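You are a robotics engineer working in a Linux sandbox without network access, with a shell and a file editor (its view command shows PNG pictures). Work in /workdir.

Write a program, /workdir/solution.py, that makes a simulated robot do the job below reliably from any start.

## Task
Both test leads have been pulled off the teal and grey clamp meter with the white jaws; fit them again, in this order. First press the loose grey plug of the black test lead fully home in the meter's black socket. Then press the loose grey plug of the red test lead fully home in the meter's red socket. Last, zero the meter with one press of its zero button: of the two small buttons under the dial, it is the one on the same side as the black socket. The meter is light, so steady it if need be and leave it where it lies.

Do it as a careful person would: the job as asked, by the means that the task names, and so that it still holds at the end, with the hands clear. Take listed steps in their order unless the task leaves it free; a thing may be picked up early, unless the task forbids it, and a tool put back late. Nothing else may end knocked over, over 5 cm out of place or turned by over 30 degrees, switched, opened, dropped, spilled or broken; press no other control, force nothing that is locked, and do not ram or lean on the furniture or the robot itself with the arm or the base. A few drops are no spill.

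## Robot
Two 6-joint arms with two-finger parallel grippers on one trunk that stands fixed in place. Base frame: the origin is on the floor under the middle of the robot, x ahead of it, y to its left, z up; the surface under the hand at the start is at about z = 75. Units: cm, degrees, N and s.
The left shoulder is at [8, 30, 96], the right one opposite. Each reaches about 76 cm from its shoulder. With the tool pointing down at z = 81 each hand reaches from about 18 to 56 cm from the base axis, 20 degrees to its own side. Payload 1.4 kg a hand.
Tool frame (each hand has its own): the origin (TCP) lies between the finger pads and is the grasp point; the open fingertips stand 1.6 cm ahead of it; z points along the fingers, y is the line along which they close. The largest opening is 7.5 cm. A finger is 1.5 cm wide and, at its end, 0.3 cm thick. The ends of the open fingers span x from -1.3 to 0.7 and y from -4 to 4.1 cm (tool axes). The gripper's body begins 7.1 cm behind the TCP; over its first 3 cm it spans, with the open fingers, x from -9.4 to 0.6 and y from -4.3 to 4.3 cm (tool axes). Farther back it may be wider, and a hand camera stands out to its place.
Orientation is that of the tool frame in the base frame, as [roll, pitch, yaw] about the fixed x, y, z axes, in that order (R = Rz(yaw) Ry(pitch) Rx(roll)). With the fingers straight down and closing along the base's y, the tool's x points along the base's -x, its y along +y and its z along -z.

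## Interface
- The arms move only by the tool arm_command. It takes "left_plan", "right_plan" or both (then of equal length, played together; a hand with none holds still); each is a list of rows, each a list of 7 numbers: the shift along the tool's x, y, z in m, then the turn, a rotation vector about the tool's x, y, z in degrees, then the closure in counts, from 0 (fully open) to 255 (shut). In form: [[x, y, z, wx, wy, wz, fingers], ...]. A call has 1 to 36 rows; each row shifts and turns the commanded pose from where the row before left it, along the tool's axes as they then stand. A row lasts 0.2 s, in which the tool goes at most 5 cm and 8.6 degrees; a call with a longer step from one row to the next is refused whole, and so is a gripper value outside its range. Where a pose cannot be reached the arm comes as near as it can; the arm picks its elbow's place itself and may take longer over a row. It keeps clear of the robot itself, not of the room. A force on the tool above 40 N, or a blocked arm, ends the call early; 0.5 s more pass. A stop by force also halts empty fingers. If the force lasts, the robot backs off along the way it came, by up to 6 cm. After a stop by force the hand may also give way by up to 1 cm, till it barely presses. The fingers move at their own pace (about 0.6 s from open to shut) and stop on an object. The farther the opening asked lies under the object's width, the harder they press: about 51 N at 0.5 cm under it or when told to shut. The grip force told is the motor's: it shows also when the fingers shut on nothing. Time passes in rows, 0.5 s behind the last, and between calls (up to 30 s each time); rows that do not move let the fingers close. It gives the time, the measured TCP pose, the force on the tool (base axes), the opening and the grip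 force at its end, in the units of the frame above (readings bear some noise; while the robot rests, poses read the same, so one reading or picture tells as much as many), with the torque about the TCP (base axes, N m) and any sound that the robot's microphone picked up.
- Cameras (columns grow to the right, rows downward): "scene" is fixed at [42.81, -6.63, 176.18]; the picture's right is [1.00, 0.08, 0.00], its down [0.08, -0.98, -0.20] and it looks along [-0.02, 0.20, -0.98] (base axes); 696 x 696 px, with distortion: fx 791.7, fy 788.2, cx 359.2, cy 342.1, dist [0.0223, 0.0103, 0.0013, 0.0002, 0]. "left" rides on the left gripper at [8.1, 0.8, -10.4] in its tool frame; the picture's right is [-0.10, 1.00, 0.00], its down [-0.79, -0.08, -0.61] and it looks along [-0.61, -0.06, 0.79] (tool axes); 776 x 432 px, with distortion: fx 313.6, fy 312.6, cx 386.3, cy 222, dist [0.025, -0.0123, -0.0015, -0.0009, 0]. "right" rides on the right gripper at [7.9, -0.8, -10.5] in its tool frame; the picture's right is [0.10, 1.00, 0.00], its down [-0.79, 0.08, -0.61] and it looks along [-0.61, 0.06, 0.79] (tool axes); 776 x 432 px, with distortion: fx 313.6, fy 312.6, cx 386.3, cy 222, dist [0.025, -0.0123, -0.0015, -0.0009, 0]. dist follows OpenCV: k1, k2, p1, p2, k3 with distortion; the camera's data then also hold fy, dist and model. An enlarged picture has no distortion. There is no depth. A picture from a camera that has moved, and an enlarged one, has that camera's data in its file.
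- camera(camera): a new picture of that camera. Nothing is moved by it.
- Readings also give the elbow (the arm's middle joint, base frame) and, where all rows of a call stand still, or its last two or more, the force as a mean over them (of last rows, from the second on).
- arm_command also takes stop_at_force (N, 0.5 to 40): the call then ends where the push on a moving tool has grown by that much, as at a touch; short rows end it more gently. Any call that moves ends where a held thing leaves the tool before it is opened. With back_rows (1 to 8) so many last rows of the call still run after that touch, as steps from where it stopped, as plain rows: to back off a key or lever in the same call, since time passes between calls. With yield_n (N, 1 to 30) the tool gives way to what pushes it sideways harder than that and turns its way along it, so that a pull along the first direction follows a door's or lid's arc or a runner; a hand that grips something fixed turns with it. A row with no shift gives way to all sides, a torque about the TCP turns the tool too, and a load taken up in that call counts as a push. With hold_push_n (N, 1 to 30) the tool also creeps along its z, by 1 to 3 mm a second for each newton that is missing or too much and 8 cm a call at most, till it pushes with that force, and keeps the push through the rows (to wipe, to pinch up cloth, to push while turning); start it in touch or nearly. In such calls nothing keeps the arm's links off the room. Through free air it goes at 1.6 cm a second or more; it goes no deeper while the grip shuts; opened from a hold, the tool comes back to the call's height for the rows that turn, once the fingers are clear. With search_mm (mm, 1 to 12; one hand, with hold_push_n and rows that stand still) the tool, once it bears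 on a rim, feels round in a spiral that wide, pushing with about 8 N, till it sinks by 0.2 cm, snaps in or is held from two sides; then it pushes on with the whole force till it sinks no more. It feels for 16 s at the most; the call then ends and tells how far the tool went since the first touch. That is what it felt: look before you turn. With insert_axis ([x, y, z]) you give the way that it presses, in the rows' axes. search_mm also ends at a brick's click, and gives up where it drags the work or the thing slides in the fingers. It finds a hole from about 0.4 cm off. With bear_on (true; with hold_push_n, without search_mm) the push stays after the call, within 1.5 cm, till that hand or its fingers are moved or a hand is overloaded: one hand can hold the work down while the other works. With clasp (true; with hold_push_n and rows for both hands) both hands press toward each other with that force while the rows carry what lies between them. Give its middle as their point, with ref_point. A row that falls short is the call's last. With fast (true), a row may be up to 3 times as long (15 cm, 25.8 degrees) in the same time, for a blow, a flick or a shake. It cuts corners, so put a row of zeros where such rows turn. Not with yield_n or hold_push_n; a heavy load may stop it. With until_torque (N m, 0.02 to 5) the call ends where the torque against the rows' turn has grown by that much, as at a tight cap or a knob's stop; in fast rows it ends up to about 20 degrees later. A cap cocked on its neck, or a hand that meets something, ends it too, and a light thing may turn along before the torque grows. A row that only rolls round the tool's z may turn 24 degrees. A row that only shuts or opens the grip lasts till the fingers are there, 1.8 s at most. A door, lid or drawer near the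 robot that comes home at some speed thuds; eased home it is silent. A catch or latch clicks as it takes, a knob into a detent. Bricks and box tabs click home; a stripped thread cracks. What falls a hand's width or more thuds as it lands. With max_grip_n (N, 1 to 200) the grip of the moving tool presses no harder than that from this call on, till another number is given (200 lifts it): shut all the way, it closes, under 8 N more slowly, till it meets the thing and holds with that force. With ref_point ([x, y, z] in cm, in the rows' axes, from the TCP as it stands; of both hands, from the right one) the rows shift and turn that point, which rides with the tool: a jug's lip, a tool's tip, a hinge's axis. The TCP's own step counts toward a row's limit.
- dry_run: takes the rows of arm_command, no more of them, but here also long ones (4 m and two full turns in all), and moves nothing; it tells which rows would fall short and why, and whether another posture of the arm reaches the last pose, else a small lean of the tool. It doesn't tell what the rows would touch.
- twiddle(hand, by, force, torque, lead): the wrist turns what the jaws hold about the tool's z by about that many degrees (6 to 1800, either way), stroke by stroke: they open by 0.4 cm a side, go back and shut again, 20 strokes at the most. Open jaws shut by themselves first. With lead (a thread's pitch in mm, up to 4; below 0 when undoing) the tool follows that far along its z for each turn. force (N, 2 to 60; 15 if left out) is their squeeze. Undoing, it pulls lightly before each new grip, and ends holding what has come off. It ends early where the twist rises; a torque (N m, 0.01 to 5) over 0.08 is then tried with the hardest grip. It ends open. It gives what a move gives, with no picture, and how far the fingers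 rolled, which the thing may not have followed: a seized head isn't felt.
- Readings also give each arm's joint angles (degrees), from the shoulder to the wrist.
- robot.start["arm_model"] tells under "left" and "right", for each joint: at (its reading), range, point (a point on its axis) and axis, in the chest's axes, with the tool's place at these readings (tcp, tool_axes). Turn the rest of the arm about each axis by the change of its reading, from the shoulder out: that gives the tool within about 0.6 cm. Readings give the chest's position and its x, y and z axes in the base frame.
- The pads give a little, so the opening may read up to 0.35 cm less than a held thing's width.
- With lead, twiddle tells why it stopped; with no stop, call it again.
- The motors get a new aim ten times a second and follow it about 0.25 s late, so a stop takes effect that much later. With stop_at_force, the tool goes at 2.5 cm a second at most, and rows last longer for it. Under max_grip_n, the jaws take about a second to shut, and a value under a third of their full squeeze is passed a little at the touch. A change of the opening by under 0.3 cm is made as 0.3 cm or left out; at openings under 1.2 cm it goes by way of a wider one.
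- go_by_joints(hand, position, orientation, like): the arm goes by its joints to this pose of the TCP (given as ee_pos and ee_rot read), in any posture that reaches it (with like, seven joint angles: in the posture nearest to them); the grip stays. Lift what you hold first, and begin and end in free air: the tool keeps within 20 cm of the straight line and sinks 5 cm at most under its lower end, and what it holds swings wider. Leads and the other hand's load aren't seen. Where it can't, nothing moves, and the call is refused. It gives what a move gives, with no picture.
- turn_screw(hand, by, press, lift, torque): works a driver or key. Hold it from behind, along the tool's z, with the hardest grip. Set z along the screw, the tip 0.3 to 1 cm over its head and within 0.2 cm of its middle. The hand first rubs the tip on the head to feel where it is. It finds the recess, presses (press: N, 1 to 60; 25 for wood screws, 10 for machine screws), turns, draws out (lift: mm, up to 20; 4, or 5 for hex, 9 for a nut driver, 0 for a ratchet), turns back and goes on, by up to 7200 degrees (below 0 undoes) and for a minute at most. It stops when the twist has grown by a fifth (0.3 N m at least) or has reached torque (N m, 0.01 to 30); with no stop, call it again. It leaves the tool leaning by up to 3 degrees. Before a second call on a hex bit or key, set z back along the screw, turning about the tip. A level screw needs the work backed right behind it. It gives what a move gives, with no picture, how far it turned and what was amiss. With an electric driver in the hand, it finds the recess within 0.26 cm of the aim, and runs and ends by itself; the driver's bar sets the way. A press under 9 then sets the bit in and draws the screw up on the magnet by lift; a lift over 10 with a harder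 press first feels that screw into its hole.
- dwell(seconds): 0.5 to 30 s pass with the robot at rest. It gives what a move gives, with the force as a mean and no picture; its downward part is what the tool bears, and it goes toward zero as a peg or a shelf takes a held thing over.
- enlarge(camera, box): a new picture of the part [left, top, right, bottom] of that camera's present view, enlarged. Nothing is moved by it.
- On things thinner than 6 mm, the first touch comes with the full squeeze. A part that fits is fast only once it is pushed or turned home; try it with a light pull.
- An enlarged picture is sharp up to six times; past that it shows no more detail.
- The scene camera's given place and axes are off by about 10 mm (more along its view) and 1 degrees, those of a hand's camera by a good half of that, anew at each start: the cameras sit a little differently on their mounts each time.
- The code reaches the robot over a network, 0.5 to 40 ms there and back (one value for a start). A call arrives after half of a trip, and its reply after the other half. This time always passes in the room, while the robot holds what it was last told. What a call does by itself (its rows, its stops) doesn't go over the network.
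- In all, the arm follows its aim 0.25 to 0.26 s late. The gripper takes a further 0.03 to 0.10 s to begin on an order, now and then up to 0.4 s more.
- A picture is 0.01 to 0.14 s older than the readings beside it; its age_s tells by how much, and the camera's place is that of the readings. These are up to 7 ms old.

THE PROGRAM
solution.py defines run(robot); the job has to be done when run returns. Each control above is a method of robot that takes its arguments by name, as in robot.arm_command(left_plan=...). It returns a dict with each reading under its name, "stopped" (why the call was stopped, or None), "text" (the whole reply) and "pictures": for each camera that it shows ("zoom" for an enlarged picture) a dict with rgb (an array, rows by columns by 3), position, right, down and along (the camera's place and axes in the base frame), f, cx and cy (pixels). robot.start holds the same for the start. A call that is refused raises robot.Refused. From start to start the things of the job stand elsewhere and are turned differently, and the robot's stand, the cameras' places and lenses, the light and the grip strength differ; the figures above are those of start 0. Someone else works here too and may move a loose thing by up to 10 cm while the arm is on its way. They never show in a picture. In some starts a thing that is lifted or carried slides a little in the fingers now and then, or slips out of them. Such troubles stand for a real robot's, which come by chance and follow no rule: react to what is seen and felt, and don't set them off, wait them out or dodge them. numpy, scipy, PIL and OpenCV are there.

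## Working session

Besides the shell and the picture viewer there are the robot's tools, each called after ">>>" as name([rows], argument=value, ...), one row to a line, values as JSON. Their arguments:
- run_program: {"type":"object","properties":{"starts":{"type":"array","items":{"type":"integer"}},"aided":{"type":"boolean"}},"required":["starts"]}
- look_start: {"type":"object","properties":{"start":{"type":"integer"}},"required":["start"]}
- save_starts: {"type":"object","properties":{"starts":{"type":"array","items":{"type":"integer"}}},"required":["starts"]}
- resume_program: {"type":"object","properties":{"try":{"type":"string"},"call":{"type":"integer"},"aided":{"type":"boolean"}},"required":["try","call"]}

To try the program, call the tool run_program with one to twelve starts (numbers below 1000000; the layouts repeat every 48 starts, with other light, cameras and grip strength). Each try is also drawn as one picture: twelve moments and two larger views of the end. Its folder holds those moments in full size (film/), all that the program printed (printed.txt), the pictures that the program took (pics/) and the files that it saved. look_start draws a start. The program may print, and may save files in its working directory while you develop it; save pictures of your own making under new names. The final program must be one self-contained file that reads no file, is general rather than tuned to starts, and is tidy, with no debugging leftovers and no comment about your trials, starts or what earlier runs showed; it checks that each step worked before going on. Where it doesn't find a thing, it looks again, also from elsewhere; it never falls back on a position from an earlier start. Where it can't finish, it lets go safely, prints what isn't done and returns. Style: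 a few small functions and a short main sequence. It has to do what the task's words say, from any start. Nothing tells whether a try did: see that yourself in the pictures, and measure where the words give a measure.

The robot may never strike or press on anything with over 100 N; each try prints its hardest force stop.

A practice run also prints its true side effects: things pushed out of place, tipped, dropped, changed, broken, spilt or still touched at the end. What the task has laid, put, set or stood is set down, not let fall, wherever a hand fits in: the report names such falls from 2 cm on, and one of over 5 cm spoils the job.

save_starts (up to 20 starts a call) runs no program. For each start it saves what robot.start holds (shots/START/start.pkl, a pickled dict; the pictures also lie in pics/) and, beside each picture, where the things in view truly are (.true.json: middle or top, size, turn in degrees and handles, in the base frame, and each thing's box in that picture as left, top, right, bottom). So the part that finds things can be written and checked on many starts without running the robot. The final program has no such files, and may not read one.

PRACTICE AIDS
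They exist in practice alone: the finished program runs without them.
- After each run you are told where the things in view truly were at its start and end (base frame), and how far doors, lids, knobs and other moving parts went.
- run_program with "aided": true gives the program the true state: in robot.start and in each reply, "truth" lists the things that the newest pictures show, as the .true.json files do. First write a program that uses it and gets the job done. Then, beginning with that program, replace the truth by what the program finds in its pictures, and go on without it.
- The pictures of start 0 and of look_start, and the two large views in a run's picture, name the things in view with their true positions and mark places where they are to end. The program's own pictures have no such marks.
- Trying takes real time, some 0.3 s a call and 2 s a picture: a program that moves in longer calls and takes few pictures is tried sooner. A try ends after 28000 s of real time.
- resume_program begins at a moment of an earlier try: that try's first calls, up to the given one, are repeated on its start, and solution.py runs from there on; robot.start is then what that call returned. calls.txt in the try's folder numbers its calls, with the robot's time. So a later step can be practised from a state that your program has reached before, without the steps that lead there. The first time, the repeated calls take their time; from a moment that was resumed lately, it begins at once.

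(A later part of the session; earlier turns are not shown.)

```bash
cd /workdir; head -c 28000 dev/p6_job.py
```

```text
# ---------------------------------------------------------------- looking and reaching

class Bench:
    """The cameras, the arms, and what is known, has been done, is being tried, and has failed;
    `meter` is the meter's pose for the scene camera, `meters` that for each arm, and `home` where it has to stay."""

    def __init__(self, robot):
        self.link = Link(robot)
        self.scene, self.arms = Camera(self.link, "scene"), {side: Arm(self.link, side) for side in SHOULDER}
        self.meter = self.home = self.spots = self.plug = self.lead = self.hindrance = self.detour = None
        self.meters, self.seated, self.zeroed, self.hauls, self.trying, self.failed = {}, {}, False, 0, {}, []

    def failures(self, what):
        return sum(name == what for name, _ in self.failed)

    def doubt(self, what, poses):
        """A cost on poses like those that have failed."""
        return sum(8 * ramp(degrees_between(poses, T), 45, 0) for name, T in self.failed if name == what)

    def seated_parts(self):
        return [apply(seat, part) for colour, seat in self.seated.items() for part in PLUGS[colour].values()]

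    def solids(self, meter):
        return meter_solids(meter) + [solid for colour, seat in self.seated.items() for solid in plug_solids(colour, meter @ seat)]

    def set_drift(self, arm, drift):
        """Most of a drift along the bench is the scene camera's error, so it also holds for an arm that has seen nothing yet."""
        arm.drift, other = np.clip(drift, -4, 4), self.arms[OTHER[arm.side]]
        self.meters[arm.side] = frame(self.meter[:3, 3] + arm.drift, arm.lean @ self.meter[:3, :3])
        if arm.drift[:2].any() and not other.drift.any():
            self.set_drift(other, arm.drift * [0.9, 0.7, 0])

    def sight_meter(self, arm):
        """Find the meter with the camera of a hand that hovers over it."""
        target = Target(arm, THE_METER, self.meters[arm.side], self.seated_parts())
        self.set_drift(arm, (target.pose - self.meter)[:3, 3])
        self.meters[arm.side], arm.lean = target.pose, turn(np.degrees(np.cross(self.meter[:3, 2], target.pose[:3, 2])))
        return target

    def park(self, arm):
        """Take an arm out of the way, by a detour if it would sweep the other one."""
        rest, other = tool((25, 45 * arm.outward, 94), 35 * arm.outward, 15), self.arms[OTHER[arm.side]]

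        def cost(via):
            path = np.vstack([route(arm.side, arm.aim, via), route(arm.side, via, rest)])
            gaps = apart(limb(arm.side, path, arm.gap), limb(other.side, other.pose, other.gap))
            return np.maximum(3.5 - gaps, 0).sum() + (0.2 * norm(via - arm.aim) + shortfall(leeway(arm.side, via), 5)) * (norm(via - arm.aim) > 0)

        for goal in min(shifted(arm.aim, block((0, -5), np.array([0, 10, 20]) * arm.outward, (0, 8, 16))), key=cost), rest:
            if norm((arm.aim - goal)[:3, 3]) > 3:
                arm.travel(goal)

    def use(self, side):
        self.park(self.arms[OTHER[side]])
        return self.arms[side]

    def rehearse(self, *moves):
        """Whether the robot can take its arms, one after the other, along these paths."""
        paths = {side: [arm.aim] for side, arm in self.arms.items()}
        for arm, path in moves:
            paths[arm.side] += list(path[np.linspace(0, len(path) - 1, min(len(path), 11)).astype(int)])
            paths[OTHER[arm.side]] += paths[OTHER[arm.side]][-1:] * min(len(path), 11)
        left, right = (arm.plan(paths[side][1:]) for side, arm in self.arms.items())
        return "short by" not in self.link.call("dry_run", **left, **right)["text"]

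    def on_ray(self, pose, height):
        """The scene camera tells distances poorly, so a pose is moved along its ray to a known height."""
        eye = self.scene.told[:3, 3]
        return frame(eye + (pose[:3, 3] - eye) * (height - eye[2]) / (pose[2, 3] - eye[2]), pose[:3, :3])

    def find(self, thing, covers=()):
        """Search with the scene camera, then with the camera of each hand."""
        pose = self.scene.hunt(thing, (31, 55), (-24, 0, 24), 12, covers)
        if pose is not None and thing is THE_METER:
            return self.on_ray(pose, thing.height)
        if pose is not None:
            on_meter = clearance(balls(self.on_ray(pose, TABLE + 1.5)[None, :3, 3]), meter_solids(self.meter)[:1]) < -0.3
            raised = underside(thing.name, pose) - TABLE - 3.1 * on_meter
            return pose if raised > 4 else self.on_ray(pose, pose[2, 3] - raised)
        for arm in self.arms.values():
            if pose is None:
                arm.travel(tool((30, 24 * arm.outward, 98), -45 * arm.outward, 5))
                pose = arm.hunt(thing, (24, 40, 56), np.array([-8, 8, 24]) * arm.outward, 8, covers)
                self.park(arm)
        return need(pose, f"the {thing.name} {'' if thing is THE_METER else 'plug '}is not to be seen")

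    def survey(self):
        """With the hands clear, find the meter and see which plugs sit in it."""
        for arm in self.arms.values():
            if not arm.calibrated:
                arm.calibrate()
            self.park(arm)
        meter = None if self.meter is None else self.scene.recognise(THE_METER, self.meter, 4.5)
        self.meter = self.find(THE_METER) if meter is None else self.on_ray(meter, THE_METER.height)
        for arm in self.arms.values():
            self.set_drift(arm, arm.drift)
        if "pop" in self.link.sounds and self.seated:
            for colour in [colour for colour in self.seated if not self.shows_seated(colour)] or list(self.seated)[-1:]:
                del self.seated[colour]
        self.link.sounds = ""

    def note_home(self):
        """Where the meter lies just before anything is touched is where it has to stay."""
        if self.home is None:
            meter = self.scene.recognise(THE_METER, self.meter, 11)
            self.home = self.meter if meter is None else self.on_ray(meter, THE_METER.height)

    def strayed(self):
        meter, home = self.meter, self.meter if self.home is None else self.home
        return meter is not None and bool(norm(apply(meter - home, 9.8 * X)[:2]) > 3.7 or degrees_between(level(meter), level(home)) > 22)

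    def shows_seated(self, colour):
        seat = self.meter @ self.seated[colour]
        plug = self.scene.follow(THE_PLUG[colour], seat)
        return plug is not None and norm((self.on_ray(plug, seat[2, 3]) - seat)[:3, 3]) < 0.5

    def find_plug(self, colour):
        self.plug = plug = self.find(THE_PLUG[colour], [apply(self.meter, part) for part in (JAWS, *self.seated_parts())])
        self.spots = bare_spots(self.scene.look(block((22, 62), (-32, 32), (TABLE,)), 0))
        self.lead = read_lead(self.scene.look(plug[None, :3, 3], 24), colour, plug, self.meter)
        self.look_ahead(colour)
        return plug, self.lead

    def look_ahead(self, colour):
        self.hindrance = hindrance(self, colour, self.lead)
        self.detour = detour_cost(self, colour, self.lead)


def check_hold(arm):
    """Make sure that the plug is still in the fingers, and see whether it has shifted there since it was taken."""
    need(arm.gap > 0.25, "the plug has left the fingers")
    model, guess, taken = plug_model(arm.colour, shaded=True), arm.pose @ arm.held, arm.pose @ arm.taken
    view = arm.look(apply(guess, THE_PLUG[arm.colour].corners), 1.0)
    pose, share, count = best_fit(view, model, [guess], REACHES[2:], slack=(0.08, 0.05, 0.08, 0.6, 0.8, 2), prior=taken)
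    for least, slip, swing in (0.7, 0.4, 0), (0.5, 0.8, 18):
        if share < least or norm((pose - taken)[:3, 3]) > 0.25 and not swing:
            starts = [*pose @ frame(slip * np.array([X, -X, Z, -Z])), *pose @ frame(R=turn(np.unique(swing * np.array([Y, -Y, Z, -Z]), axis=0)))]
            other = best_fit(view, model, starts, REACHES[1:], slack=(slip, 0.1, slip, 2, 4 + swing / 3, 5 + swing / 3), prior=taken)
            if other[1] > 0.6 and other[1] * other[2] > 1.15 * share * count:
                pose, share, count = other
                need(share > 0.8 or norm((pose - guess)[:3, 3]) < 1.3, "the plug has turned in the fingers")
                arm.taken = inv(arm.pose) @ pose
    need(share > 0.2, "the plug has turned in the fingers")
    if share > 0.5:
        arm.held = inv(arm.pose) @ pose


class Target:
    """A thing that one hand's camera keeps in sight; riders are parts that go with it and hide some of it."""

    def __init__(self, arm, thing, guess, riders=(), turns=()):
        self.arm, self.thing, self.pose, self.riders, self.keeps_twist = arm, thing, guess, riders, False
        pose = arm.recognise(thing, guess, 6, self.load(), riders, turns)
        if pose is None and thing is THE_METER:
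            arm.travel(hover(arm.side, hover(arm.side, arm.aim, 3), 3))
            pose = arm.hunt(thing, guess[0, 3] + np.array([-6, 6]), guess[1, 3] + np.array([-6, 6]), 6, self.load(), riders)
        if pose is None:
            arm.drift = arm.drift / 2
        self.update(pose)

    def load(self):
        return [apply(self.arm.pose @ self.arm.held, part) for part in PLUGS[self.arm.colour].values()] if self.arm.colour else []

    def update(self, pose):
        need(pose, f"the {'meter' if self.thing is THE_METER else 'plug'} is not where it was")
        self.pose = pose @ frame(R=spin(self.keeps_twist * bearing(pose[:3, :3].T @ self.pose[:3, 0]), Z))

    def follow(self):
        if self.arm.colour:
            check_hold(self.arm)
        self.update(self.arm.follow(self.thing, self.pose, self.load(), self.riders))


def close_in(target, place, way, stages):
    """Bring the tool along way toward place(), both in the target's frame, correcting by sight at each stage's distance to its tolerance;
    gives the spot that the fingertips are then to go to."""
    arm, lag = target.arm, None
    for distance, tolerance in stages:
        for attempt in range(10):
            goal, direction = target.pose @ frame(-distance * way) @ place(), target.pose[:3, :3] @ way
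            miss = apply(goal, TIP) - apply(arm.pose, TIP)
            ahead, aside, askew = miss @ direction, norm(np.cross(miss, direction)), degrees_between(goal, arm.pose)
            need(askew < 40, "the target has turned")
            need(leeway(arm.side, goal) > -4, "the target is out of reach")
            if lag is None or ahead + distance < 0.75 * stages[-1][0] - 0.2 or aside > 0.6 or askew > 4 + attempt / 2:
                arm.settle(shifted(goal, min(distance - 1.8, 0) * direction), direction)
                lag = (arm.aim - arm.pose)[:3, 3] @ direction
            elif ahead > 0.4 or aside > tolerance * (1 + attempt / 8):
                arm.nudge(miss - min(ahead, 0) * direction)
                need((arm.aim - arm.pose)[:3, 3] @ direction < lag + 1.8, "something is in the hand's way")
            else:
                break
            target.follow()
        else:
            raise Trouble("the hand does not come to its place")
    return apply(goal, TIP) + distance * direction


# ---------------------------------------------------------------- the steps of the job

def reach_for(bench, colour, plug, lead):
    """Bring a hand over the plug, choosing the grasp anew from what its camera shows."""
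    sides = [choose_puller(bench, colour, plug, lead)] if lacking(colour, lead) > 0 else list(SHOULDER)
    plugs, targets, arm = {side: shifted(plug, bench.arms[side].drift) for side in sides}, {}, None

    def effort(grasp):
        return grasp.cost + (degrees_between(plugs[grasp.side] @ grasp.tool, arm.pose) / 50 if arm is bench.arms[grasp.side] else 4)

    for _ in range(5):
        grasp = need(min(grasps(bench, colour, plugs, lead), key=effort, default=None), "no hand can take the plug")
        side, bench.trying = grasp.side, {colour + grasp.side: grasp.tool}
        if arm is bench.arms[side] and degrees_between(plugs[side] @ grasp.tool, arm.pose) < 25:
            return targets[side], grasp
        arm = bench.use(side)
        arm.opening = grasp.opening
        arm.travel(hover(side, plugs[side] @ grasp.tool))
        targets[side] = Target(arm, THE_PLUG[colour], plugs[side], turns=RESTING)
        seen = targets[side].pose
        if abs(seen[2, 3] - plug[2, 3]) > 2.5:
            plug = bench.on_ray(plug, seen[2, 3] - arm.drift[2])
        bench.set_drift(arm, (seen - plug)[:3, 3])
        bench.look_ahead(colour)
        plugs = {name: targets[name].pose if name in targets else frame(plug[:3, 3] + bench.arms[name].drift, seen[:3, :3]) for name in sides}
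    raise Trouble("the plug looks different from every side")


def take(target, grasp):
    """Close in on a plug and shut the fingers on it."""
    arm, by_barrel = target.arm, grasp.sequel == "seat"
    arm.opening, target.keeps_twist = grasp.opening, by_barrel
    arm.advance(close_in(target, lambda: grasp.tool, grasp.way, [(2.3, 0.15)]), 0 if by_barrel else 0.2)
    planned = inv(grasp.shut)
    seen = planned @ grasp.tool @ inv(arm.pose) @ target.pose
    arm.grip(0)
    for _ in range(2):
        if by_barrel and arm.gap > 1.08:
            arm.grip(arm.gap + 0.5)
            arm.grip(0)
    need(0.8 < arm.gap <= 1.08 if by_barrel else 0.3 < arm.gap < 1.6, "the fingers did not shut on the plug alone")
    pitch = spin(turn_of(seen[:3, :3] @ planned[:3, :3].T)[1], Y)
    arm.held = arm.taken = frame(planned[:3, 3] + (seen - planned)[:3, 3] * [1, 0, 1], pitch @ planned[:3, :3])
    arm.colour = target.thing.name


def hold_meter(bench, arm, hold):
    arm.opening, bench.trying["hold"] = 7.5, hold
    arm.travel(hover(arm.side, bench.meters[arm.side] @ hold, HOVER + 1))
    arm.advance(close_in(bench.sight_meter(arm), lambda: hold, -Z, [(3.2, 0.25)]), 0)
    arm.grip(0)
    need(arm.gap > 3, "the fingers did not shut on the meter")


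def put_back(bench):
    """Slide the meter back if the stiff leads have dragged it off."""
    bench.hauls += 1
    arm = bench.use(min(SHOULDER, key=lambda side: choose_haul(bench, side)[0]))
    cost, hold, goal = choose_haul(bench, arm.side)
    need(cost < HOPELESS, "no hand can take hold of the meter")
    hold_meter(bench, arm, hold)
    arm.play(steps(arm.aim, shifted(goal, arm.drift) @ inv(shifted(level(bench.meter), arm.drift)) @ arm.aim, 0.7, 2.5))
    arm.release()


def draw_lead(bench, arm, plug, lead):
    """Draw more of a pinned lead out from under the meter, while the other hand steadies the meter."""
    helper, drift = bench.arms[OTHER[arm.side]], (arm.aim @ arm.held - plug)[:3, 3]
    helper.opening = 7.5

    def clear(hold, wait, shift):
        wait, hold = shifted(wait, drift), bench.meter @ hold
        hold = shifted(hold, 2 * unit((wait - hold)[:3, 3]))
        return bench.rehearse((arm, wait[None]), (helper, route(helper.side, helper.aim, shifted(hold, HOVER * Z))),
                              (helper, hold[None]), (arm, between(wait, shift @ wait, np.linspace(0, 1, 5))))

    cost, hold, wait, shift = choose_pull(bench, arm.side, arm.colour, arm.held, plug, lead, clear)
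    need(cost < HOPELESS, "the other hand has no room to steady the meter")
    arm.play(steps(arm.aim, shifted(wait, drift), 1.0, 4))
    hold_meter(bench, helper, hold)
    arm.slide(shift[:3, 3], 0.7)
    arm.slide(-2 * unit(shift[:3, 3]))
    bench.lead = lead._replace(free=lead.free + lacking(arm.colour, lead))
    helper.release()
    bench.park(helper)


def hand_over(bench, giver, lead, straight):
    """Hold the plug up by its tail, and take it by its barrel with the other hand; gives that hand and its heading for a straight lead."""
    taker = bench.arms[OTHER[giver.side]]
    taker.opening = 2.2

    def clear(plug, grasp):
        way_in = route(taker.side, taker.aim, plug @ frame(8 * Z) @ grasp)
        return apart(limb(taker.side, way_in, 2.2), limb(giver.side, plug @ inv(giver.held), 0.7)).min() > 4 and bench.rehearse(
            (giver, route(giver.side, giver.aim, plug @ inv(giver.held))), (taker, way_in), (taker, plug @ frame(np.outer((4, 0, -1), Z)) @ grasp))

    cost, plug, grasp = choose_meeting(bench, giver.side, giver.colour, giver.held, lead, straight, clear)
    need(cost < HOPELESS, "the hands cannot meet")
    bench.trying["meeting"] = plug
    giver.travel(plug @ inv(giver.held), 3.0)
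    check_hold(giver)
    plug = giver.pose @ giver.held
    taker.travel(plug @ frame(8 * Z) @ grasp, 2.5)
    target = Target(taker, THE_PLUG[giver.colour], plug, [apply(inv(giver.held), part) for part in finger_parts(giver.gap).values()])
    bench.set_drift(taker, giver.drift + (target.pose - plug)[:3, 3])
    take(target, Grasp(0, taker.side, 2.2, grasp, grasp, -Z, "seat"))
    giver.way, taker.way, straight = giver.pose[:3, 2], None, turned_with(straight, giver.pose, plug, grasp)
    giver.release()
    bench.park(giver)
    return taker, straight


def carry(bench, arm, lead, straight):
    """Bring the held plug over its socket, choosing its turn anew from what the camera shows, and a slight slant if that helps
    the arm to reach; gives the meter in sight and the seat."""
    meter, slants = None, np.array([0, -4, 4])
    for _ in range(5):
        check_hold(arm)
        costs = seat_costs(bench, arm.side, arm.colour, arm.held @ frame(R=spin(slants, Y)), lead, np.array([straight]))
        seats = SEATS[arm.colour] @ frame(R=spin(-slants, Y))[:, None]
        turning = degrees_between(meter.pose @ seats, arm.pose @ arm.held) if meter else 0
        cost, seat = cheapest(costs + 0.9 * abs(slants)[:, None] + np.minimum(turning / 8, 12), seats)
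        need(cost < min(HOPELESS, bench.detour + 30), "the socket is out of reach with this grasp")
        over = hover(arm.side, bench.meters[arm.side] @ seat @ inv(arm.held), 4.5)
        if meter and degrees_between(over, arm.pose) < 25 and norm((over - arm.pose)[:3, 3]) < 5.5:
            return meter, seat
        arm.travel(over, 3.0)
        meter = bench.sight_meter(arm)
        bench.look_ahead(arm.colour)
    raise Trouble("the meter does not stay in its place")


def push_in(meter, seat):
    """Line the plug up with its socket and push, a few times over. The camera tells poorly how near the plug is,
    so it is pushed if it shows in line with the socket; one that misses comes to rest on the face, which tells the camera's error."""
    arm, error = meter.arm, 0.09
    sight = unit((seat @ inv(arm.held) @ arm.mount @ arm.lens - seat)[:3, 3])

    def place():
        pose = shifted(seat, error * sight) @ inv(arm.held)
        need(clearance(hand(pose, 1), meter_solids(np.eye(4))) > -0.3, "the plug has turned so that the hand would touch the meter")
        return pose

    for _ in range(3):
        arm.advance(close_in(meter, place, -Z, [(1.8, 0.4), (0.65, 0.12)]), 0.5)
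        for force, tolerance in (17, 0.27), (22, 0.16), (26, 0.16):
            meter.follow()
            base = (inv(meter.pose) @ arm.pose @ arm.held)[:3, 3]
            if norm(np.cross(base - seat[:3, 3] - 0.12 * Z, sight)) > tolerance:
                break
            arm.press(arm.held[:3, 3], force)
        error = np.clip(base[2] / sight[2], -0.5, 0.5) if base[2] < 0.2 else 0.1 - error
        arm.slide(2 * Z, 0.5)


def insert(bench, meter, seat):
    """True once the held plug has snapped home."""
    arm = meter.arm
    try:
        need(arm.until("snap", lambda: push_in(meter, seat)), "it does not snap home")
    except Trouble as trouble:
        print(f"Lifting the plug again: {trouble}.")
        bench.failed.append((arm.colour + " seat", seat))
        arm.rise(HOVER * Z)
        return False
    bench.seated[arm.colour] = level(seat)
    arm.release()
    return True


def fit_plug(bench, colour):
    plug, lead = bench.find_plug(colour)
    target, grasp = reach_for(bench, colour, plug, lead)
    bench.note_home()
    take(target, grasp)
    arm, lift = target.arm, first_lift(target.pose, lead)
    straight = heading_of(arm.pose) + lead.ease
    arm.rise(lift)
    check_hold(arm)
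    if lacking(colour, lead) > 0:
        draw_lead(bench, arm, frame(plug[:3, 3] + lift, (arm.pose @ arm.held)[:3, :3]), lead)
    else:
        arm.rise(1.4 * lift + inland(bench, plug[:3, 3] + 2.4 * lift) * X)
    need(grasp.sequel != "lay down", "the plug has to be put down and taken anew")
    if grasp.sequel == "hand over":
        arm, straight = hand_over(bench, arm, lead, straight)
    start = arm.aim
    need(any(insert(bench, *carry(bench, arm, lead, straight)) for _ in range(2)), "the plug is not in yet")
    arm.withdraw(start)


def zero_meter(bench):
    arm, meter = bench.use(min(SHOULDER, key=lambda side: choose_press(bench, side)[0])), None
    arm.opening = 0
    for _ in range(3):
        cost, press = choose_press(bench, arm.side)
        need(cost < HOPELESS, "the zero button is out of reach")
        bench.trying["press"] = press
        if meter is None or degrees_between(meter.pose @ press, arm.pose) > 20:
            arm.travel(hover(arm.side, bench.meters[arm.side] @ press))
            meter = bench.sight_meter(arm)
    bench.zeroed = arm.until("click", lambda: arm.tap(close_in(meter, lambda: press, -Z, [(3.5, 0.5), (1.0, 0.2)])))
    arm.flinch()
    need(bench.zeroed, "the zero button does not click")


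def lay_down(bench, arm):
    """Stand the held plug on the bench, lowering it until it is borne."""
    rest, height = choose_rest(bench, arm), min(7, bench.lead.free / 3)
    bench.failed.append((arm.colour + " rest", rest))
    arm.rise(max(0.5, rest[2, 3] + height - arm.pose[2, 3]) * Z)
    arm.travel(shifted(rest, height * Z), 3.0)
    arm.settle(rest, -Z)
    for _ in range(8):
        height = arm.pose[2, 3]
        arm.nudge(-0.6 * Z)
        if height - arm.pose[2, 3] < 0.25:
            return


def let_go(bench):
    """Leave both hands empty and clear of the work."""
    for arm in sorted(bench.arms.values(), key=lambda arm: arm.colour is not None):
        for step in (lambda: arm.colour and arm.gap > 0.25 and lay_down(bench, arm), arm.release, lambda: arm.opening < 7.5 and arm.grip(7.5), lambda: bench.park(arm)):
            for _ in range(3):
                try:
                    step()
                    break
                except Trouble as trouble:
                    print(f"While letting go, {trouble}.")


def still_to_do(bench):
    """What is left to do, in order: each step's name and its function."""
    steps_left = [("slide the meter back", put_back)] * bench.strayed()
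    steps_left += [(f"fit the {colour} plug", partial(fit_plug, colour=colour)) for colour in PLUGS if colour not in bench.seated]
    return steps_left + [("zero the meter", zero_meter)] * (not bench.zeroed)


def run(robot):
    bench = Bench(robot)
    for _ in range(18):
        try:
            bench.survey()
            todo = [step for _, step in still_to_do(bench) if step is not put_back or bench.hauls < 5]
            if not todo:
                break
            todo[0](bench)
        except Trouble as trouble:
            print(f"Starting this step again: {trouble}.")
            bench.failed += bench.trying.items()
        bench.trying = {}
        let_go(bench)
    if still_to_do(bench):
        print("Not done: " + ", ".join(name for name, _ in still_to_do(bench)) + ".")
```

```bash
cd /workdir; cat dev/p3_vision.py
```

```text
# ---------------------------------------------------------------- pictures

def wood_pixels(log):
    warm, green = log[..., 0] - log[..., 2], log[..., 1] - (log[..., 0] + log[..., 2]) / 2
    return (warm > 0.12) & (warm < 0.75) & (abs(green) < 0.12) & (log[..., 1] > 4.3), warm, green


def colour_cast(picture):
    """Gains that give the bench's wood the same hue in every camera."""
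    wood, warm, green = wood_pixels(np.log(picture["rgb"] + 8.0))
    warm, green = np.median(warm[wood]) - 0.29, np.median(green[wood]) - 0.02
    return np.exp([-warm / 2, -green, warm / 2])


class View:
    """An enlarged picture, colour-balanced, with its pinhole camera, the outlines of what hides things, and parts that ride on them."""

    def __init__(self, picture, cast, fix):
        self.axes = np.array([picture["right"], picture["down"], picture["along"]]) @ fix[:3, :3].T
        self.position = apply(fix, picture["position"])
        self.f, self.centre = picture["f"], np.array([picture["cx"], picture["cy"]])
        rgb = cv2.GaussianBlur(((picture["rgb"] + 8.0) * cast).astype(np.float32), (0, 0), 0.8)
        wood = wood_pixels(np.log(rgb[::3, ::3]))[0]
        self.rgb = rgb / (np.median(rgb[::3, ::3, 1][wood]) if wood.mean() > 0.05 else 170)
        self.size = np.array(rgb.shape[1::-1])
        self.hidden, self.riders = [], []

    def project(self, points):
        p = (points - self.position) @ self.axes.T
        return self.f * p[..., :2] / np.maximum(p[..., 2:], 0.5) + self.centre

    def scale(self, point):
        """Pixels per cm at a point."""
        return self.f / max((point - self.position) @ self.axes[2], 0.5)

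    def on_level(self, pixel, height):
        ray = np.append((pixel - self.centre) / self.f, 1) @ self.axes
        return self.position + ray * (height - self.position[2]) / min(ray[2], -0.05)

    def sample(self, pixels):
        pixels = pixels.astype(np.float32)
        return cv2.remap(self.rgb, pixels[..., 0], pixels[..., 1], cv2.INTER_LINEAR, borderMode=cv2.BORDER_REPLICATE)

    def hull(self, pose, part):
        """Outline of a convex part: its vertex numbers and their pixels."""
        pixels = self.project(apply(pose, part))
        order = cv2.convexHull(pixels.astype(np.float32), returnPoints=False)[:, 0]
        return order, pixels[order]

    def planes(self):
        planes = dict(colours(self.rgb), shade=ramp(np.log(self.rgb[..., 1]), 0, -2))
        for plane, polygon in product(planes.values(), self.hidden):
            cv2.fillConvexPoly(plane, np.round(polygon).astype(np.int32), 0)
        return planes


def colours(rgb):
    """How much each pixel looks grey, red, dark, teal and wooden, from 0 to 1."""
    r, g, b = np.moveaxis(np.log(rgb), -1, 0)
    warm, green = r - b, g - (r + b) / 2
    plain = ramp(warm, 0.12, 0.0) * ramp(warm, -0.75, -0.55) * ramp(abs(green), 0.16, 0.10)
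    return {"grey": plain * ramp(g, -1.25, -0.9),
            "red": ramp(r - g, 0.25, 0.45),
            "black": ramp(np.maximum(r, g), -0.55, -0.95) * ramp(g - r, 0.55, 0.35),
            "teal": ramp(g - r, 0.3, 0.55) * ramp(b - g, 0.4, 0.25),
            "wood": ramp(warm, 0.05, 0.17) * ramp(r - g, 0.4, 0.28) * ramp(g, -0.9, -0.6)}


def outside(polygon, pixels):
    """Signed distance of pixels from a convex polygon, positive outside."""
    edges = np.roll(polygon, -1, 0) - polygon
    normals = edges[:, ::-1] * [1, -1] / (norm(edges, axis=1)[:, None] + 1e-9)
    return (pixels @ normals.T - (polygon * normals).sum(1)).max(1)


def outline(view, pose, parts, name, step, covers=()):
    """Samples along the visible outline of one part: model points and outward normals in the picture."""
    order, polygon = view.hull(pose, parts[name])
    edges = np.roll(polygon, -1, 0) - polygon
    lengths = norm(edges, axis=1)
    ends = np.cumsum(lengths)
    scale = view.scale(apply(pose, parts[name].mean(0)))
    along = np.arange(step * scale / 2, ends[-1], step * scale)[:2000]
    k = np.searchsorted(ends, along)
    share = (1 - (ends[k] - along) / lengths[k])[:, None]
    points = parts[name][order[k]] * (1 - share) + parts[name][np.roll(order, -1)[k]] * share
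    pixels = view.project(apply(pose, points))
    seen = ((pixels > 4) & (pixels < view.size - 5)).all(1)
    for cover in covers:
        seen &= outside(view.hull(pose, parts[cover])[1], pixels) > 0.02 * scale
    for cover in view.hidden + [view.hull(pose, part)[1] for part in view.riders]:
        seen &= outside(cover, pixels) > 0.06 * scale
    return points[seen], (edges[k][:, ::-1] * [1, -1] / lengths[k, None])[seen]


def find_edges(view, pixels, normals, reach, rate):
    """Along each normal, the offset of the best edge within reach, and how good it is."""
    offsets = np.arange(-np.ceil(reach) - 4, np.ceil(reach) + 5)
    strip = view.sample(pixels[:, None] + offsets[:, None] * normals[:, None])
    inner, outer = strip[:, :-6], strip[:, 6:]
    slope = norm(strip[:, 4:-2] - strip[:, 2:-4], axis=-1)
    peak = np.zeros(slope.shape, bool)
    peak[:, 1:-1] = (slope[:, 1:-1] >= slope[:, :-2]) & (slope[:, 1:-1] > slope[:, 2:])
    worth = peak * rate(inner, outer) * slope / (slope + 0.12)
    k = (worth * np.exp(-0.5 * (offsets[3:-3] / reach) ** 2)).argmax(1).clip(1, slope.shape[1] - 2)
    rows = np.arange(len(k))
    before, at, after = slope[rows, k - 1], slope[rows, k], slope[rows, k + 1]
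    return offsets[3:-3][k] + np.clip((after - before) / (4 * at - 2 * before - 2 * after + 1e-6), -0.5, 0.5), worth[rows, k]


def match(view, pose, model, reach):
    """Model outline points, their normals, the edges found for them and the weights of these."""
    found = []
    for points, normals, rate in model(view, pose):
        if len(points):
            pixels = view.project(apply(pose, points))
            offsets, worth = find_edges(view, pixels, normals, reach, rate)
            found.append((points, normals, pixels + offsets[:, None] * normals, ramp(worth, 0.05, 0.3)))
    return [np.concatenate(column) for column in zip(*found)] if found else None


REACHES, LOOSE = (0.5, 0.4, 0.3, 0.2, 0.1, 0.05, 0.03), (3, 3, 3, 30, 30, 30)


def fit(view, pose, model, reaches, slack=LOOSE, prior=None):
    """Pull a model onto the picture's edges; gives the pose, the share of its outline found, and the count."""
    prior = pose if prior is None else prior
    scale = view.scale(pose[:3, 3])
    for reach in reaches:
        reach = max(reach * scale, 2.5)
        found = match(view, pose, model, reach)
        if found is None or found[3].sum() < 8:
            return pose, 0.0, 0
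        points, normals, edges, weights = found

        def moved(step):
            return pose @ frame(step[:3], turn(step[3:]))

        def misses(T):
            return ((view.project(apply(T, points)) - edges) * normals).sum(1)

        def residuals(step):
            T = moved(step)
            drift = inv(prior) @ T
            miss = misses(T) / max(reach / 5, 0.6)
            return np.concatenate([np.sqrt(weights * np.log1p(miss ** 2)) * np.sign(miss),
                                   np.append(drift[:3, 3], turn_of(drift[:3, :3])) / slack])

        pose = moved(least_squares(residuals, np.zeros(6), method="lm", x_scale=[1, 1, 1, 20, 20, 20], max_nfev=60).x)
    good = weights * (abs(misses(pose)) < max(1.2, 0.02 * scale))
    return pose, good.mean(), good.sum()


def contrast(channels, sign):
    """Rates edges that get brighter (sign 1) or darker (sign -1) toward the outside."""
    def rate(inner, outer):
        return ramp(sign * np.log(outer[..., channels].mean(-1) / inner[..., channels].mean(-1)), 0.05, 0.3)
    return rate


def unveiled(view, pose, points, normals, colour):
    """The samples of an outline that do not lie under a lead of this colour."""
    if not len(points):
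        return points, normals
    across = np.array([[-0.45], [0], [0.45]]) * view.scale(pose[:3, 3]) * normals[:, None]
    inner, middle, outer = colours(view.sample(view.project(apply(pose, points))[:, None] + across))[colour].T
    keep = middle - np.maximum(inner, outer) < 0.6
    return points[keep], normals[keep]


def plug_model(colour, shaded=False):
    parts = PLUGS[colour]

    def body_edge(inner, outer):
        within, beyond = colours(inner), colours(outer)
        return np.maximum(within["grey"] * (1 - 0.5 * beyond["grey"]), shaded * within["black"] * (1 - beyond["black"]) * contrast([0, 1, 2], 1)(inner, outer))

    def cap_edge(inner, outer):
        return contrast([1], 1)(inner, outer) * (1 - 0.7 * colours(inner)["grey"] * colours(outer)["grey"] * ramp(inner[..., 1], 0.5, 0.8))

    def model(view, pose):
        for name in BODY:
            yield *unveiled(view, pose, *outline(view, pose, parts, name, 0.07, [n for n in parts if n != name]), RIVAL[colour]), body_edge
        if angle(pose[:3, 2], view.position - apply(pose, parts["cap"].mean(0))) < 82:
            yield *outline(view, pose, parts, "cap", 0.06), cap_edge
    return model


def meter_model(view, pose):
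    def on_panel(inner, outer):
        return contrast([1, 2], 1)(inner, outer) * colours(outer)["grey"]

    def panel_edge(inner, outer):
        return colours(inner)["grey"] * contrast([0], -1)(inner, outer) * ramp(np.log(outer[..., 1] / outer[..., 0]), 0.1, 0.3)

    for name in ("black", "red", "zero", "hold"):
        yield *outline(view, pose, METER, name, 0.08, ["dial"]), on_panel
    yield *outline(view, pose, METER, "dial", 0.3), on_panel
    yield *outline(view, pose, METER, "bezel", 0.3, ["dial"]), on_panel
    yield *outline(view, pose, METER, "screen", 0.3, ["dial"]), contrast([1], -1)
    points, normals = outline(view, pose, METER, "panel", 0.15, ["dial", "zero", "hold"])
    keep = (points[:, 0] < 9.5) & ((points[:, 0] > -0.9) | (abs(points[:, 1]) < 1.8))
    yield points[keep], normals[keep], panel_edge


def finger_model(gap):
    parts = finger_parts(gap)

    def edge(inner, outer):
        return np.maximum(contrast([0], 1)(inner, outer), contrast([2], 1)(inner, outer)) * ramp(inner.max(-1), 0.75, 0.55)

    def model(view, pose):
        for name in parts:
            points, normals = outline(view, pose, parts, name, 0.06, [n for n in parts if n != name])
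            keep = points[:, 2] > -1.6
            yield points[keep], normals[keep], edge
    return model


def stencils(polygons, size):
    """A function that draws the mask of some of these convex outlines."""
    def mask(*names, grow=0):
        drawn = np.zeros(size, np.uint8)
        for name in names:
            cv2.fillConvexPoly(drawn, cv2.convexHull(np.round(polygons[name] * 16).astype(np.int32)), 1, shift=4)
        return cv2.dilate(drawn, np.ones((3, 3), np.uint8), iterations=round(grow)).astype(np.float32)
    return mask


def spread(mask, least=1):
    return mask / max(mask.sum(), least)


def peaks(area, pattern, apart):
    """Slide a pattern over an area; gives the score and the place of the two best matches."""
    scores = cv2.matchTemplate(area.astype(np.float32), np.dstack(list(pattern.values())).astype(np.float32), cv2.TM_CCORR)
    for _ in range(2):
        _, score, _, spot = cv2.minMaxLoc(scores)
        yield score, np.array(spot)
        cv2.circle(scores, spot, int(apart), -1, -1)


def on_floor(shade, width):
    """How much each pixel looks like a part of a wide, evenly dark area."""
    ground = cv2.medianBlur((255 * shade).astype(np.uint8), int(width) | 1) / 255
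    return ramp(ground, 0.3, 0.38) * ramp(abs(shade - ground), 0.13, 0.07)


def plug_search(colour):
    def search(view, place, turns, radius):
        """For each attitude, the best scores and poses within radius of place, by the colours of the plug and around it."""
        density = 8 if radius < 8 else 5.6
        k, reach, half = density / view.scale(place), int(radius * density), int(5.5 * density)
        corner, planes = np.round((view.project(place) + 0.5) * k - 0.5) - reach, view.planes()
        area = cv2.resize(np.dstack([planes[name] for name in ("grey", "wood", colour, "shade")]), None, fx=k, fy=k, interpolation=cv2.INTER_AREA)
        area = area[..., :3] + on_floor(area[..., 3], 7 * density)[..., None] * (Y - area[..., :3])
        area = cv2.warpAffine(area, np.column_stack([np.eye(2), half - corner]), (2 * (reach + half) + 1,) * 2)
        for R in turns:
            mask = stencils({name: (view.project(place + part @ R.T) - view.project(place)) * k + half for name, part in PLUGS[colour].items()}, (2 * half + 1,) * 2)
            cap = mask("cap") * (angle(R[:, 2], view.position - place) < 82)
            body, lead = spread(mask(*BODY) * (1 - cap)), mask("lead") * (1 - mask(*BODY))
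            around = spread(mask(*BODY, grow=0.4 * density) * (1 - mask(*PLUGS[colour])))
            pattern = {"grey": 0.7 * body - 0.5 * around, "wood": 0.5 * around - 0.4 * body,
                       colour: 0.3 * spread(cap, density ** 2 / 5) + 0.3 * spread(lead, density ** 2 / 8) - 0.5 * body}
            for score, spot in peaks(area, pattern, 3 * density):
                yield score, frame(view.on_level((corner + spot + 0.5) / k - 0.5, place[2]), R)
    return search


def detail(image):
    return cv2.GaussianBlur(image, (0, 0), 0.8) - cv2.GaussianBlur(image, (0, 0), 2.5)


def meter_search(view, place, turns, radius):
    """For each attitude and height, the best scores and poses within radius of place, by the picture as it falls on the face's plane."""
    density, corner, size = 5, np.array([-2.4, -3.2]), (33, 82)
    mask = stencils({name: (part[:, :2] - corner) * density for name, part in dict(METER, case=block((-2.2, 12), (-3, 3), (0,))).items()}, size)
    dark = mask("black", "zero", "hold", "dial")
    face, marks = spread(mask("panel") * (1 - dark) * (1 - mask("red", "bezel"))), detail(1.5 * mask("screen") - mask("bezel") - dark)
    pattern = {"grey": 0.4 * face - 0.2 * spread(dark), "teal": 0.4 * spread(mask("case") * (1 - mask("panel"))) - 0.4 * face,
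               "red": 0.3 * spread(mask("red")) - 0.3 * face, "black": 0.15 * spread(mask("black")) + 0.15 * spread(mask("dial")) - 0.3 * face,
               "light": 0.7 * marks / abs(marks).sum()}
    planes = dict(view.planes(), light=np.log(view.rgb.max(-1)))
    planes = [cv2.blur(planes[name], (int(view.scale(place) / 8 + 1),) * 2) for name in pattern]
    reach, distance = int(radius * density), norm(view.position - place)
    lattice = np.dstack(np.meshgrid(np.arange(-reach, size[1] + reach), np.arange(-reach, size[0] + reach), 0)) / density + [*corner, 0]
    for R, level in product(turns, range(-int(60 / distance), int(60 / distance) + 1)):
        pose = frame(place + level * distance / 20 * Z, R)
        pixels = view.project(apply(pose, lattice)).astype(np.float32)
        *area, light = (cv2.remap(plane, pixels, None, cv2.INTER_LINEAR) for plane in planes)
        for score, spot in peaks(np.dstack([*area, np.clip(detail(light) / 0.1, -1, 1)]), pattern, 3 * density):
            yield score, pose @ frame(np.append(spot - reach, 0) / density)


def likeliest(found):
    return [pose for _, pose in sorted(found, key=lambda pair: -pair[0])]


def attitudes(yaws, rolls=(0,), pitches=(0,)):
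    yaw, roll, pitch = grid(yaws, rolls, pitches)
    return spin(yaw, Z) @ spin(pitch, Y) @ spin(roll, X)


class Thing(NamedTuple):
    """How a thing is recognised: a coarse colour pattern finds it, an outline model gives its pose if the least share of it shows."""
    name: str
    search: Callable
    attitudes: list
    model: Callable
    corners: np.ndarray
    height: float
    least: float


RESTING, HANGING = attitudes(range(0, 360, 15), range(-80, 81, 20)), attitudes(range(0, 360, 15), range(-60, 61, 30), (30, 55, 80))
THE_METER = Thing("meter", meter_search, [attitudes(range(0, 360, 5))], meter_model, block((-1.5, 7), (-2.5, 2.5), (0,)), TABLE + 3.1, 0.5)
THE_PLUG = {colour: Thing(colour, plug_search(colour), [RESTING, HANGING], plug_model(colour),
                          np.vstack([parts["barrel"][::4], parts["tail"][::4]]), TABLE, 0.6) for colour, parts in PLUGS.items()}
LEAD_STEP = 0.7


def best_fit(view, model, guesses, reaches=REACHES, **options):
    return max((fit(view, guess, model, reaches, **options) for guess in guesses), key=lambda result: result[1] * result[2])


def wears_colour(view, colour, plug):
    """Whether the cap and the lead of a plug have this colour."""
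    parts = PLUGS[colour]
    spots = np.vstack([0.5 * (parts[name] + parts[name].mean(0))[::8] for name in ("cap", "lead")])
    return (colours(view.sample(view.project(apply(plug, spots))[None]))["red"].mean() > 0.3) == (colour == "red")


def trace_lead(view, colour, plug):
    """Follow a lead from its plug for as long as it shows; gives its points and how clearly each one shows."""
    r, g, _ = np.moveaxis(np.log(view.rgb), -1, 0)
    plane = (r - g if colour == "red" else -np.maximum(r, g) - colours(view.rgb)["teal"]).astype(np.float32)
    neck, end = view.project(apply(plug, block((0, PLUG_SIZES[colour][3]), (0,), (PLUG_SIZES[colour][1],))))
    paths, headings, scores = np.array([[[*end, 1]]]), np.radians([bearing(end - neck)]), np.zeros(1)
    best, bends, scale = (0, paths[0]), np.radians(np.arange(-24, 25, 6)), view.scale(plug[:3, 3])
    for _ in range(60):
        parents, bend = np.repeat(np.arange(len(scores)), len(bends)), np.tile(bends, len(scores))
        headings = headings[parents] + bend
        ahead = np.column_stack([np.cos(headings), np.sin(headings)]) * scale
        tips = paths[parents, -1, :2] + LEAD_STEP * ahead
        across = (tips[:, None] + np.array([[-0.45], [0], [0.45]]) * (ahead[:, None, ::-1] * [1, -1])).astype(np.float32)
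        left, middle, right = cv2.remap(plane, across[..., 0], across[..., 1], cv2.INTER_LINEAR, borderMode=cv2.BORDER_REPLICATE).T
        marks = np.column_stack([tips, ramp(middle - np.maximum(left, right), 0.05, 0.45)])
        scores = scores[parents] + marks[:, 2] - 0.35 - 2 * bend ** 2
        order = np.argsort(-scores)
        cells = np.round(np.column_stack([tips / scale / 0.15, headings / 0.2]))[order]
        keep = order[np.sort(np.unique(cells, axis=0, return_index=True)[1])[:150]]
        paths, headings, scores = np.concatenate([paths[parents[keep]], marks[keep, None]], 1), headings[keep], scores[keep]
        best = max(best, (scores[0], paths[0]), key=lambda pair: pair[0])
    return np.array([view.on_level(mark[:2], TABLE + 1.2) for mark in best[1]]), best[1][:, 2]


def bare_spots(view):
    """Places on the bench with nothing thicker than a lead around them."""
    places = block(np.arange(24, 56, 2), np.arange(-30, 31, 2), (TABLE,))
    scale = view.scale(places.mean(0))
    wood = cv2.blur(colours(view.rgb)["wood"], (int(1.5 * scale),) * 2) > 0.45
    room = cv2.distanceTransform(wood.astype(np.uint8), cv2.DIST_L2, 5) / scale
    columns, rows = np.clip(view.project(places), 0, view.size - 1).astype(int).T
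    return places[room[rows, columns] >= min(5.5, room[rows, columns].max() - 1)]


class Link:
    """The robot's controls, with a record of what its microphone has picked up."""

    def __init__(self, robot):
        self.robot, self.start, self.sounds = robot, robot.start, ""

    def call(self, control, **arguments):
        try:
            reply = getattr(self.robot, control)(**arguments)
        except self.robot.Refused as refusal:
            raise Trouble(f"the robot refused: {refusal}")
        self.sounds += " " + str(reply.get("heard") or "")
        return reply


class Camera:
    """A camera that takes enlarged pictures of given places and finds things in them."""

    def __init__(self, link, name):
        picture = link.start["pictures"][name]
        self.link, self.name, self.cast = link, name, colour_cast(picture)
        self.size, self.f, self.centre = np.array(picture["rgb"].shape[1::-1]), picture["f"], np.array([picture["cx"], picture["cy"]])
        self.told = frame(picture["position"], np.array([picture["right"], picture["down"], picture["along"]]).T)
        self.fix, self.hidden = np.eye(4), []

    def look(self, points, margin, covers=(), riders=()):
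        local = apply(inv(self.fix @ self.told), points)
        depth = np.maximum(local[:, 2:], 3)
        pixels, margin = self.f * local[:, :2] / depth + self.centre, margin * self.f / np.median(depth)
        low, high = pixels.min(0) - margin, pixels.max(0) + margin
        half = self.size / 2 * np.clip(((high - low) / self.size).max(), 1 / 6, 1)
        middle = np.clip((low + high) / 2, half, self.size - half)
        reply = self.link.call("enlarge", camera=self.name, box=[int(round(v)) for v in (*(middle - half), *(middle + half))])
        view = View(reply["pictures"]["zoom"], self.cast, self.fix)
        view.hidden, view.riders = [view.hull(np.eye(4), part)[1] for part in (*self.hidden, *covers)], riders
        return view

    def recognise(self, thing, guess, radius, covers=(), riders=(), turns=()):
        """The thing's pose if it lies within radius of the guess, turned about as guessed or as in turns; else None."""
        view = self.look(apply(guess, thing.corners), radius, covers, riders)
        nods, yaws = grid((-7, 0, 7), range(-12, 13, 4))
        found = likeliest(thing.search(view, guess[:3, 3], [*spin(nods, view.axes[0]) @ guess[:3, :3] @ spin(yaws, Z), *turns], radius))[:5]
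        pose, share, count = best_fit(view, thing.model, [guess, frame(found[0][:3, 3], guess[:3, :3])] + found)
        return pose if share > thing.least and count > 40 and (thing is THE_METER or wears_colour(view, thing.name, pose)) else None

    def follow(self, thing, guess, covers=(), riders=()):
        """The pose of a thing that is known to within a few millimetres, or None; if much is hidden, it is looked for all around first."""
        view = self.look(apply(guess, thing.corners), 0.8, covers, riders)
        for reaches, slack in (REACHES, LOOSE), (REACHES[2:], (0.3, 0.3, 0.3, 3, 3, 3)):
            pose, share, count = best_fit(view, thing.model, [guess], reaches, slack=slack)
            if share > thing.least + 0.1 and count > 40:
                return pose
        found = self.recognise(thing, guess, 4, covers, riders)
        return pose if found is None and share > 0.4 and count > 30 else found

    def hunt(self, thing, xs, ys, radius, covers=(), riders=()):
        """Go over a grid of cells, then look closely at the likeliest places; gives the thing's pose or None."""
        views = [(self.look(cell + block((-radius, radius), (-radius, radius), (0,)), 3, covers), cell) for cell in block(xs, ys, (thing.height,))]
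        for turns in thing.attitudes:
            tried = []
            for guess in likeliest(pair for view, cell in views for pair in thing.search(view, cell, turns[::2], 1.45 * radius)):
                if len(tried) < 8 and all(norm(guess[:3, 3] - place) > 3 for place in tried):
                    tried.append(guess[:3, 3])
                    pose = self.recognise(thing, guess, 2.5, covers, riders, () if thing is THE_METER else turns)
                    if pose is not None:
                        return pose
        return None
```

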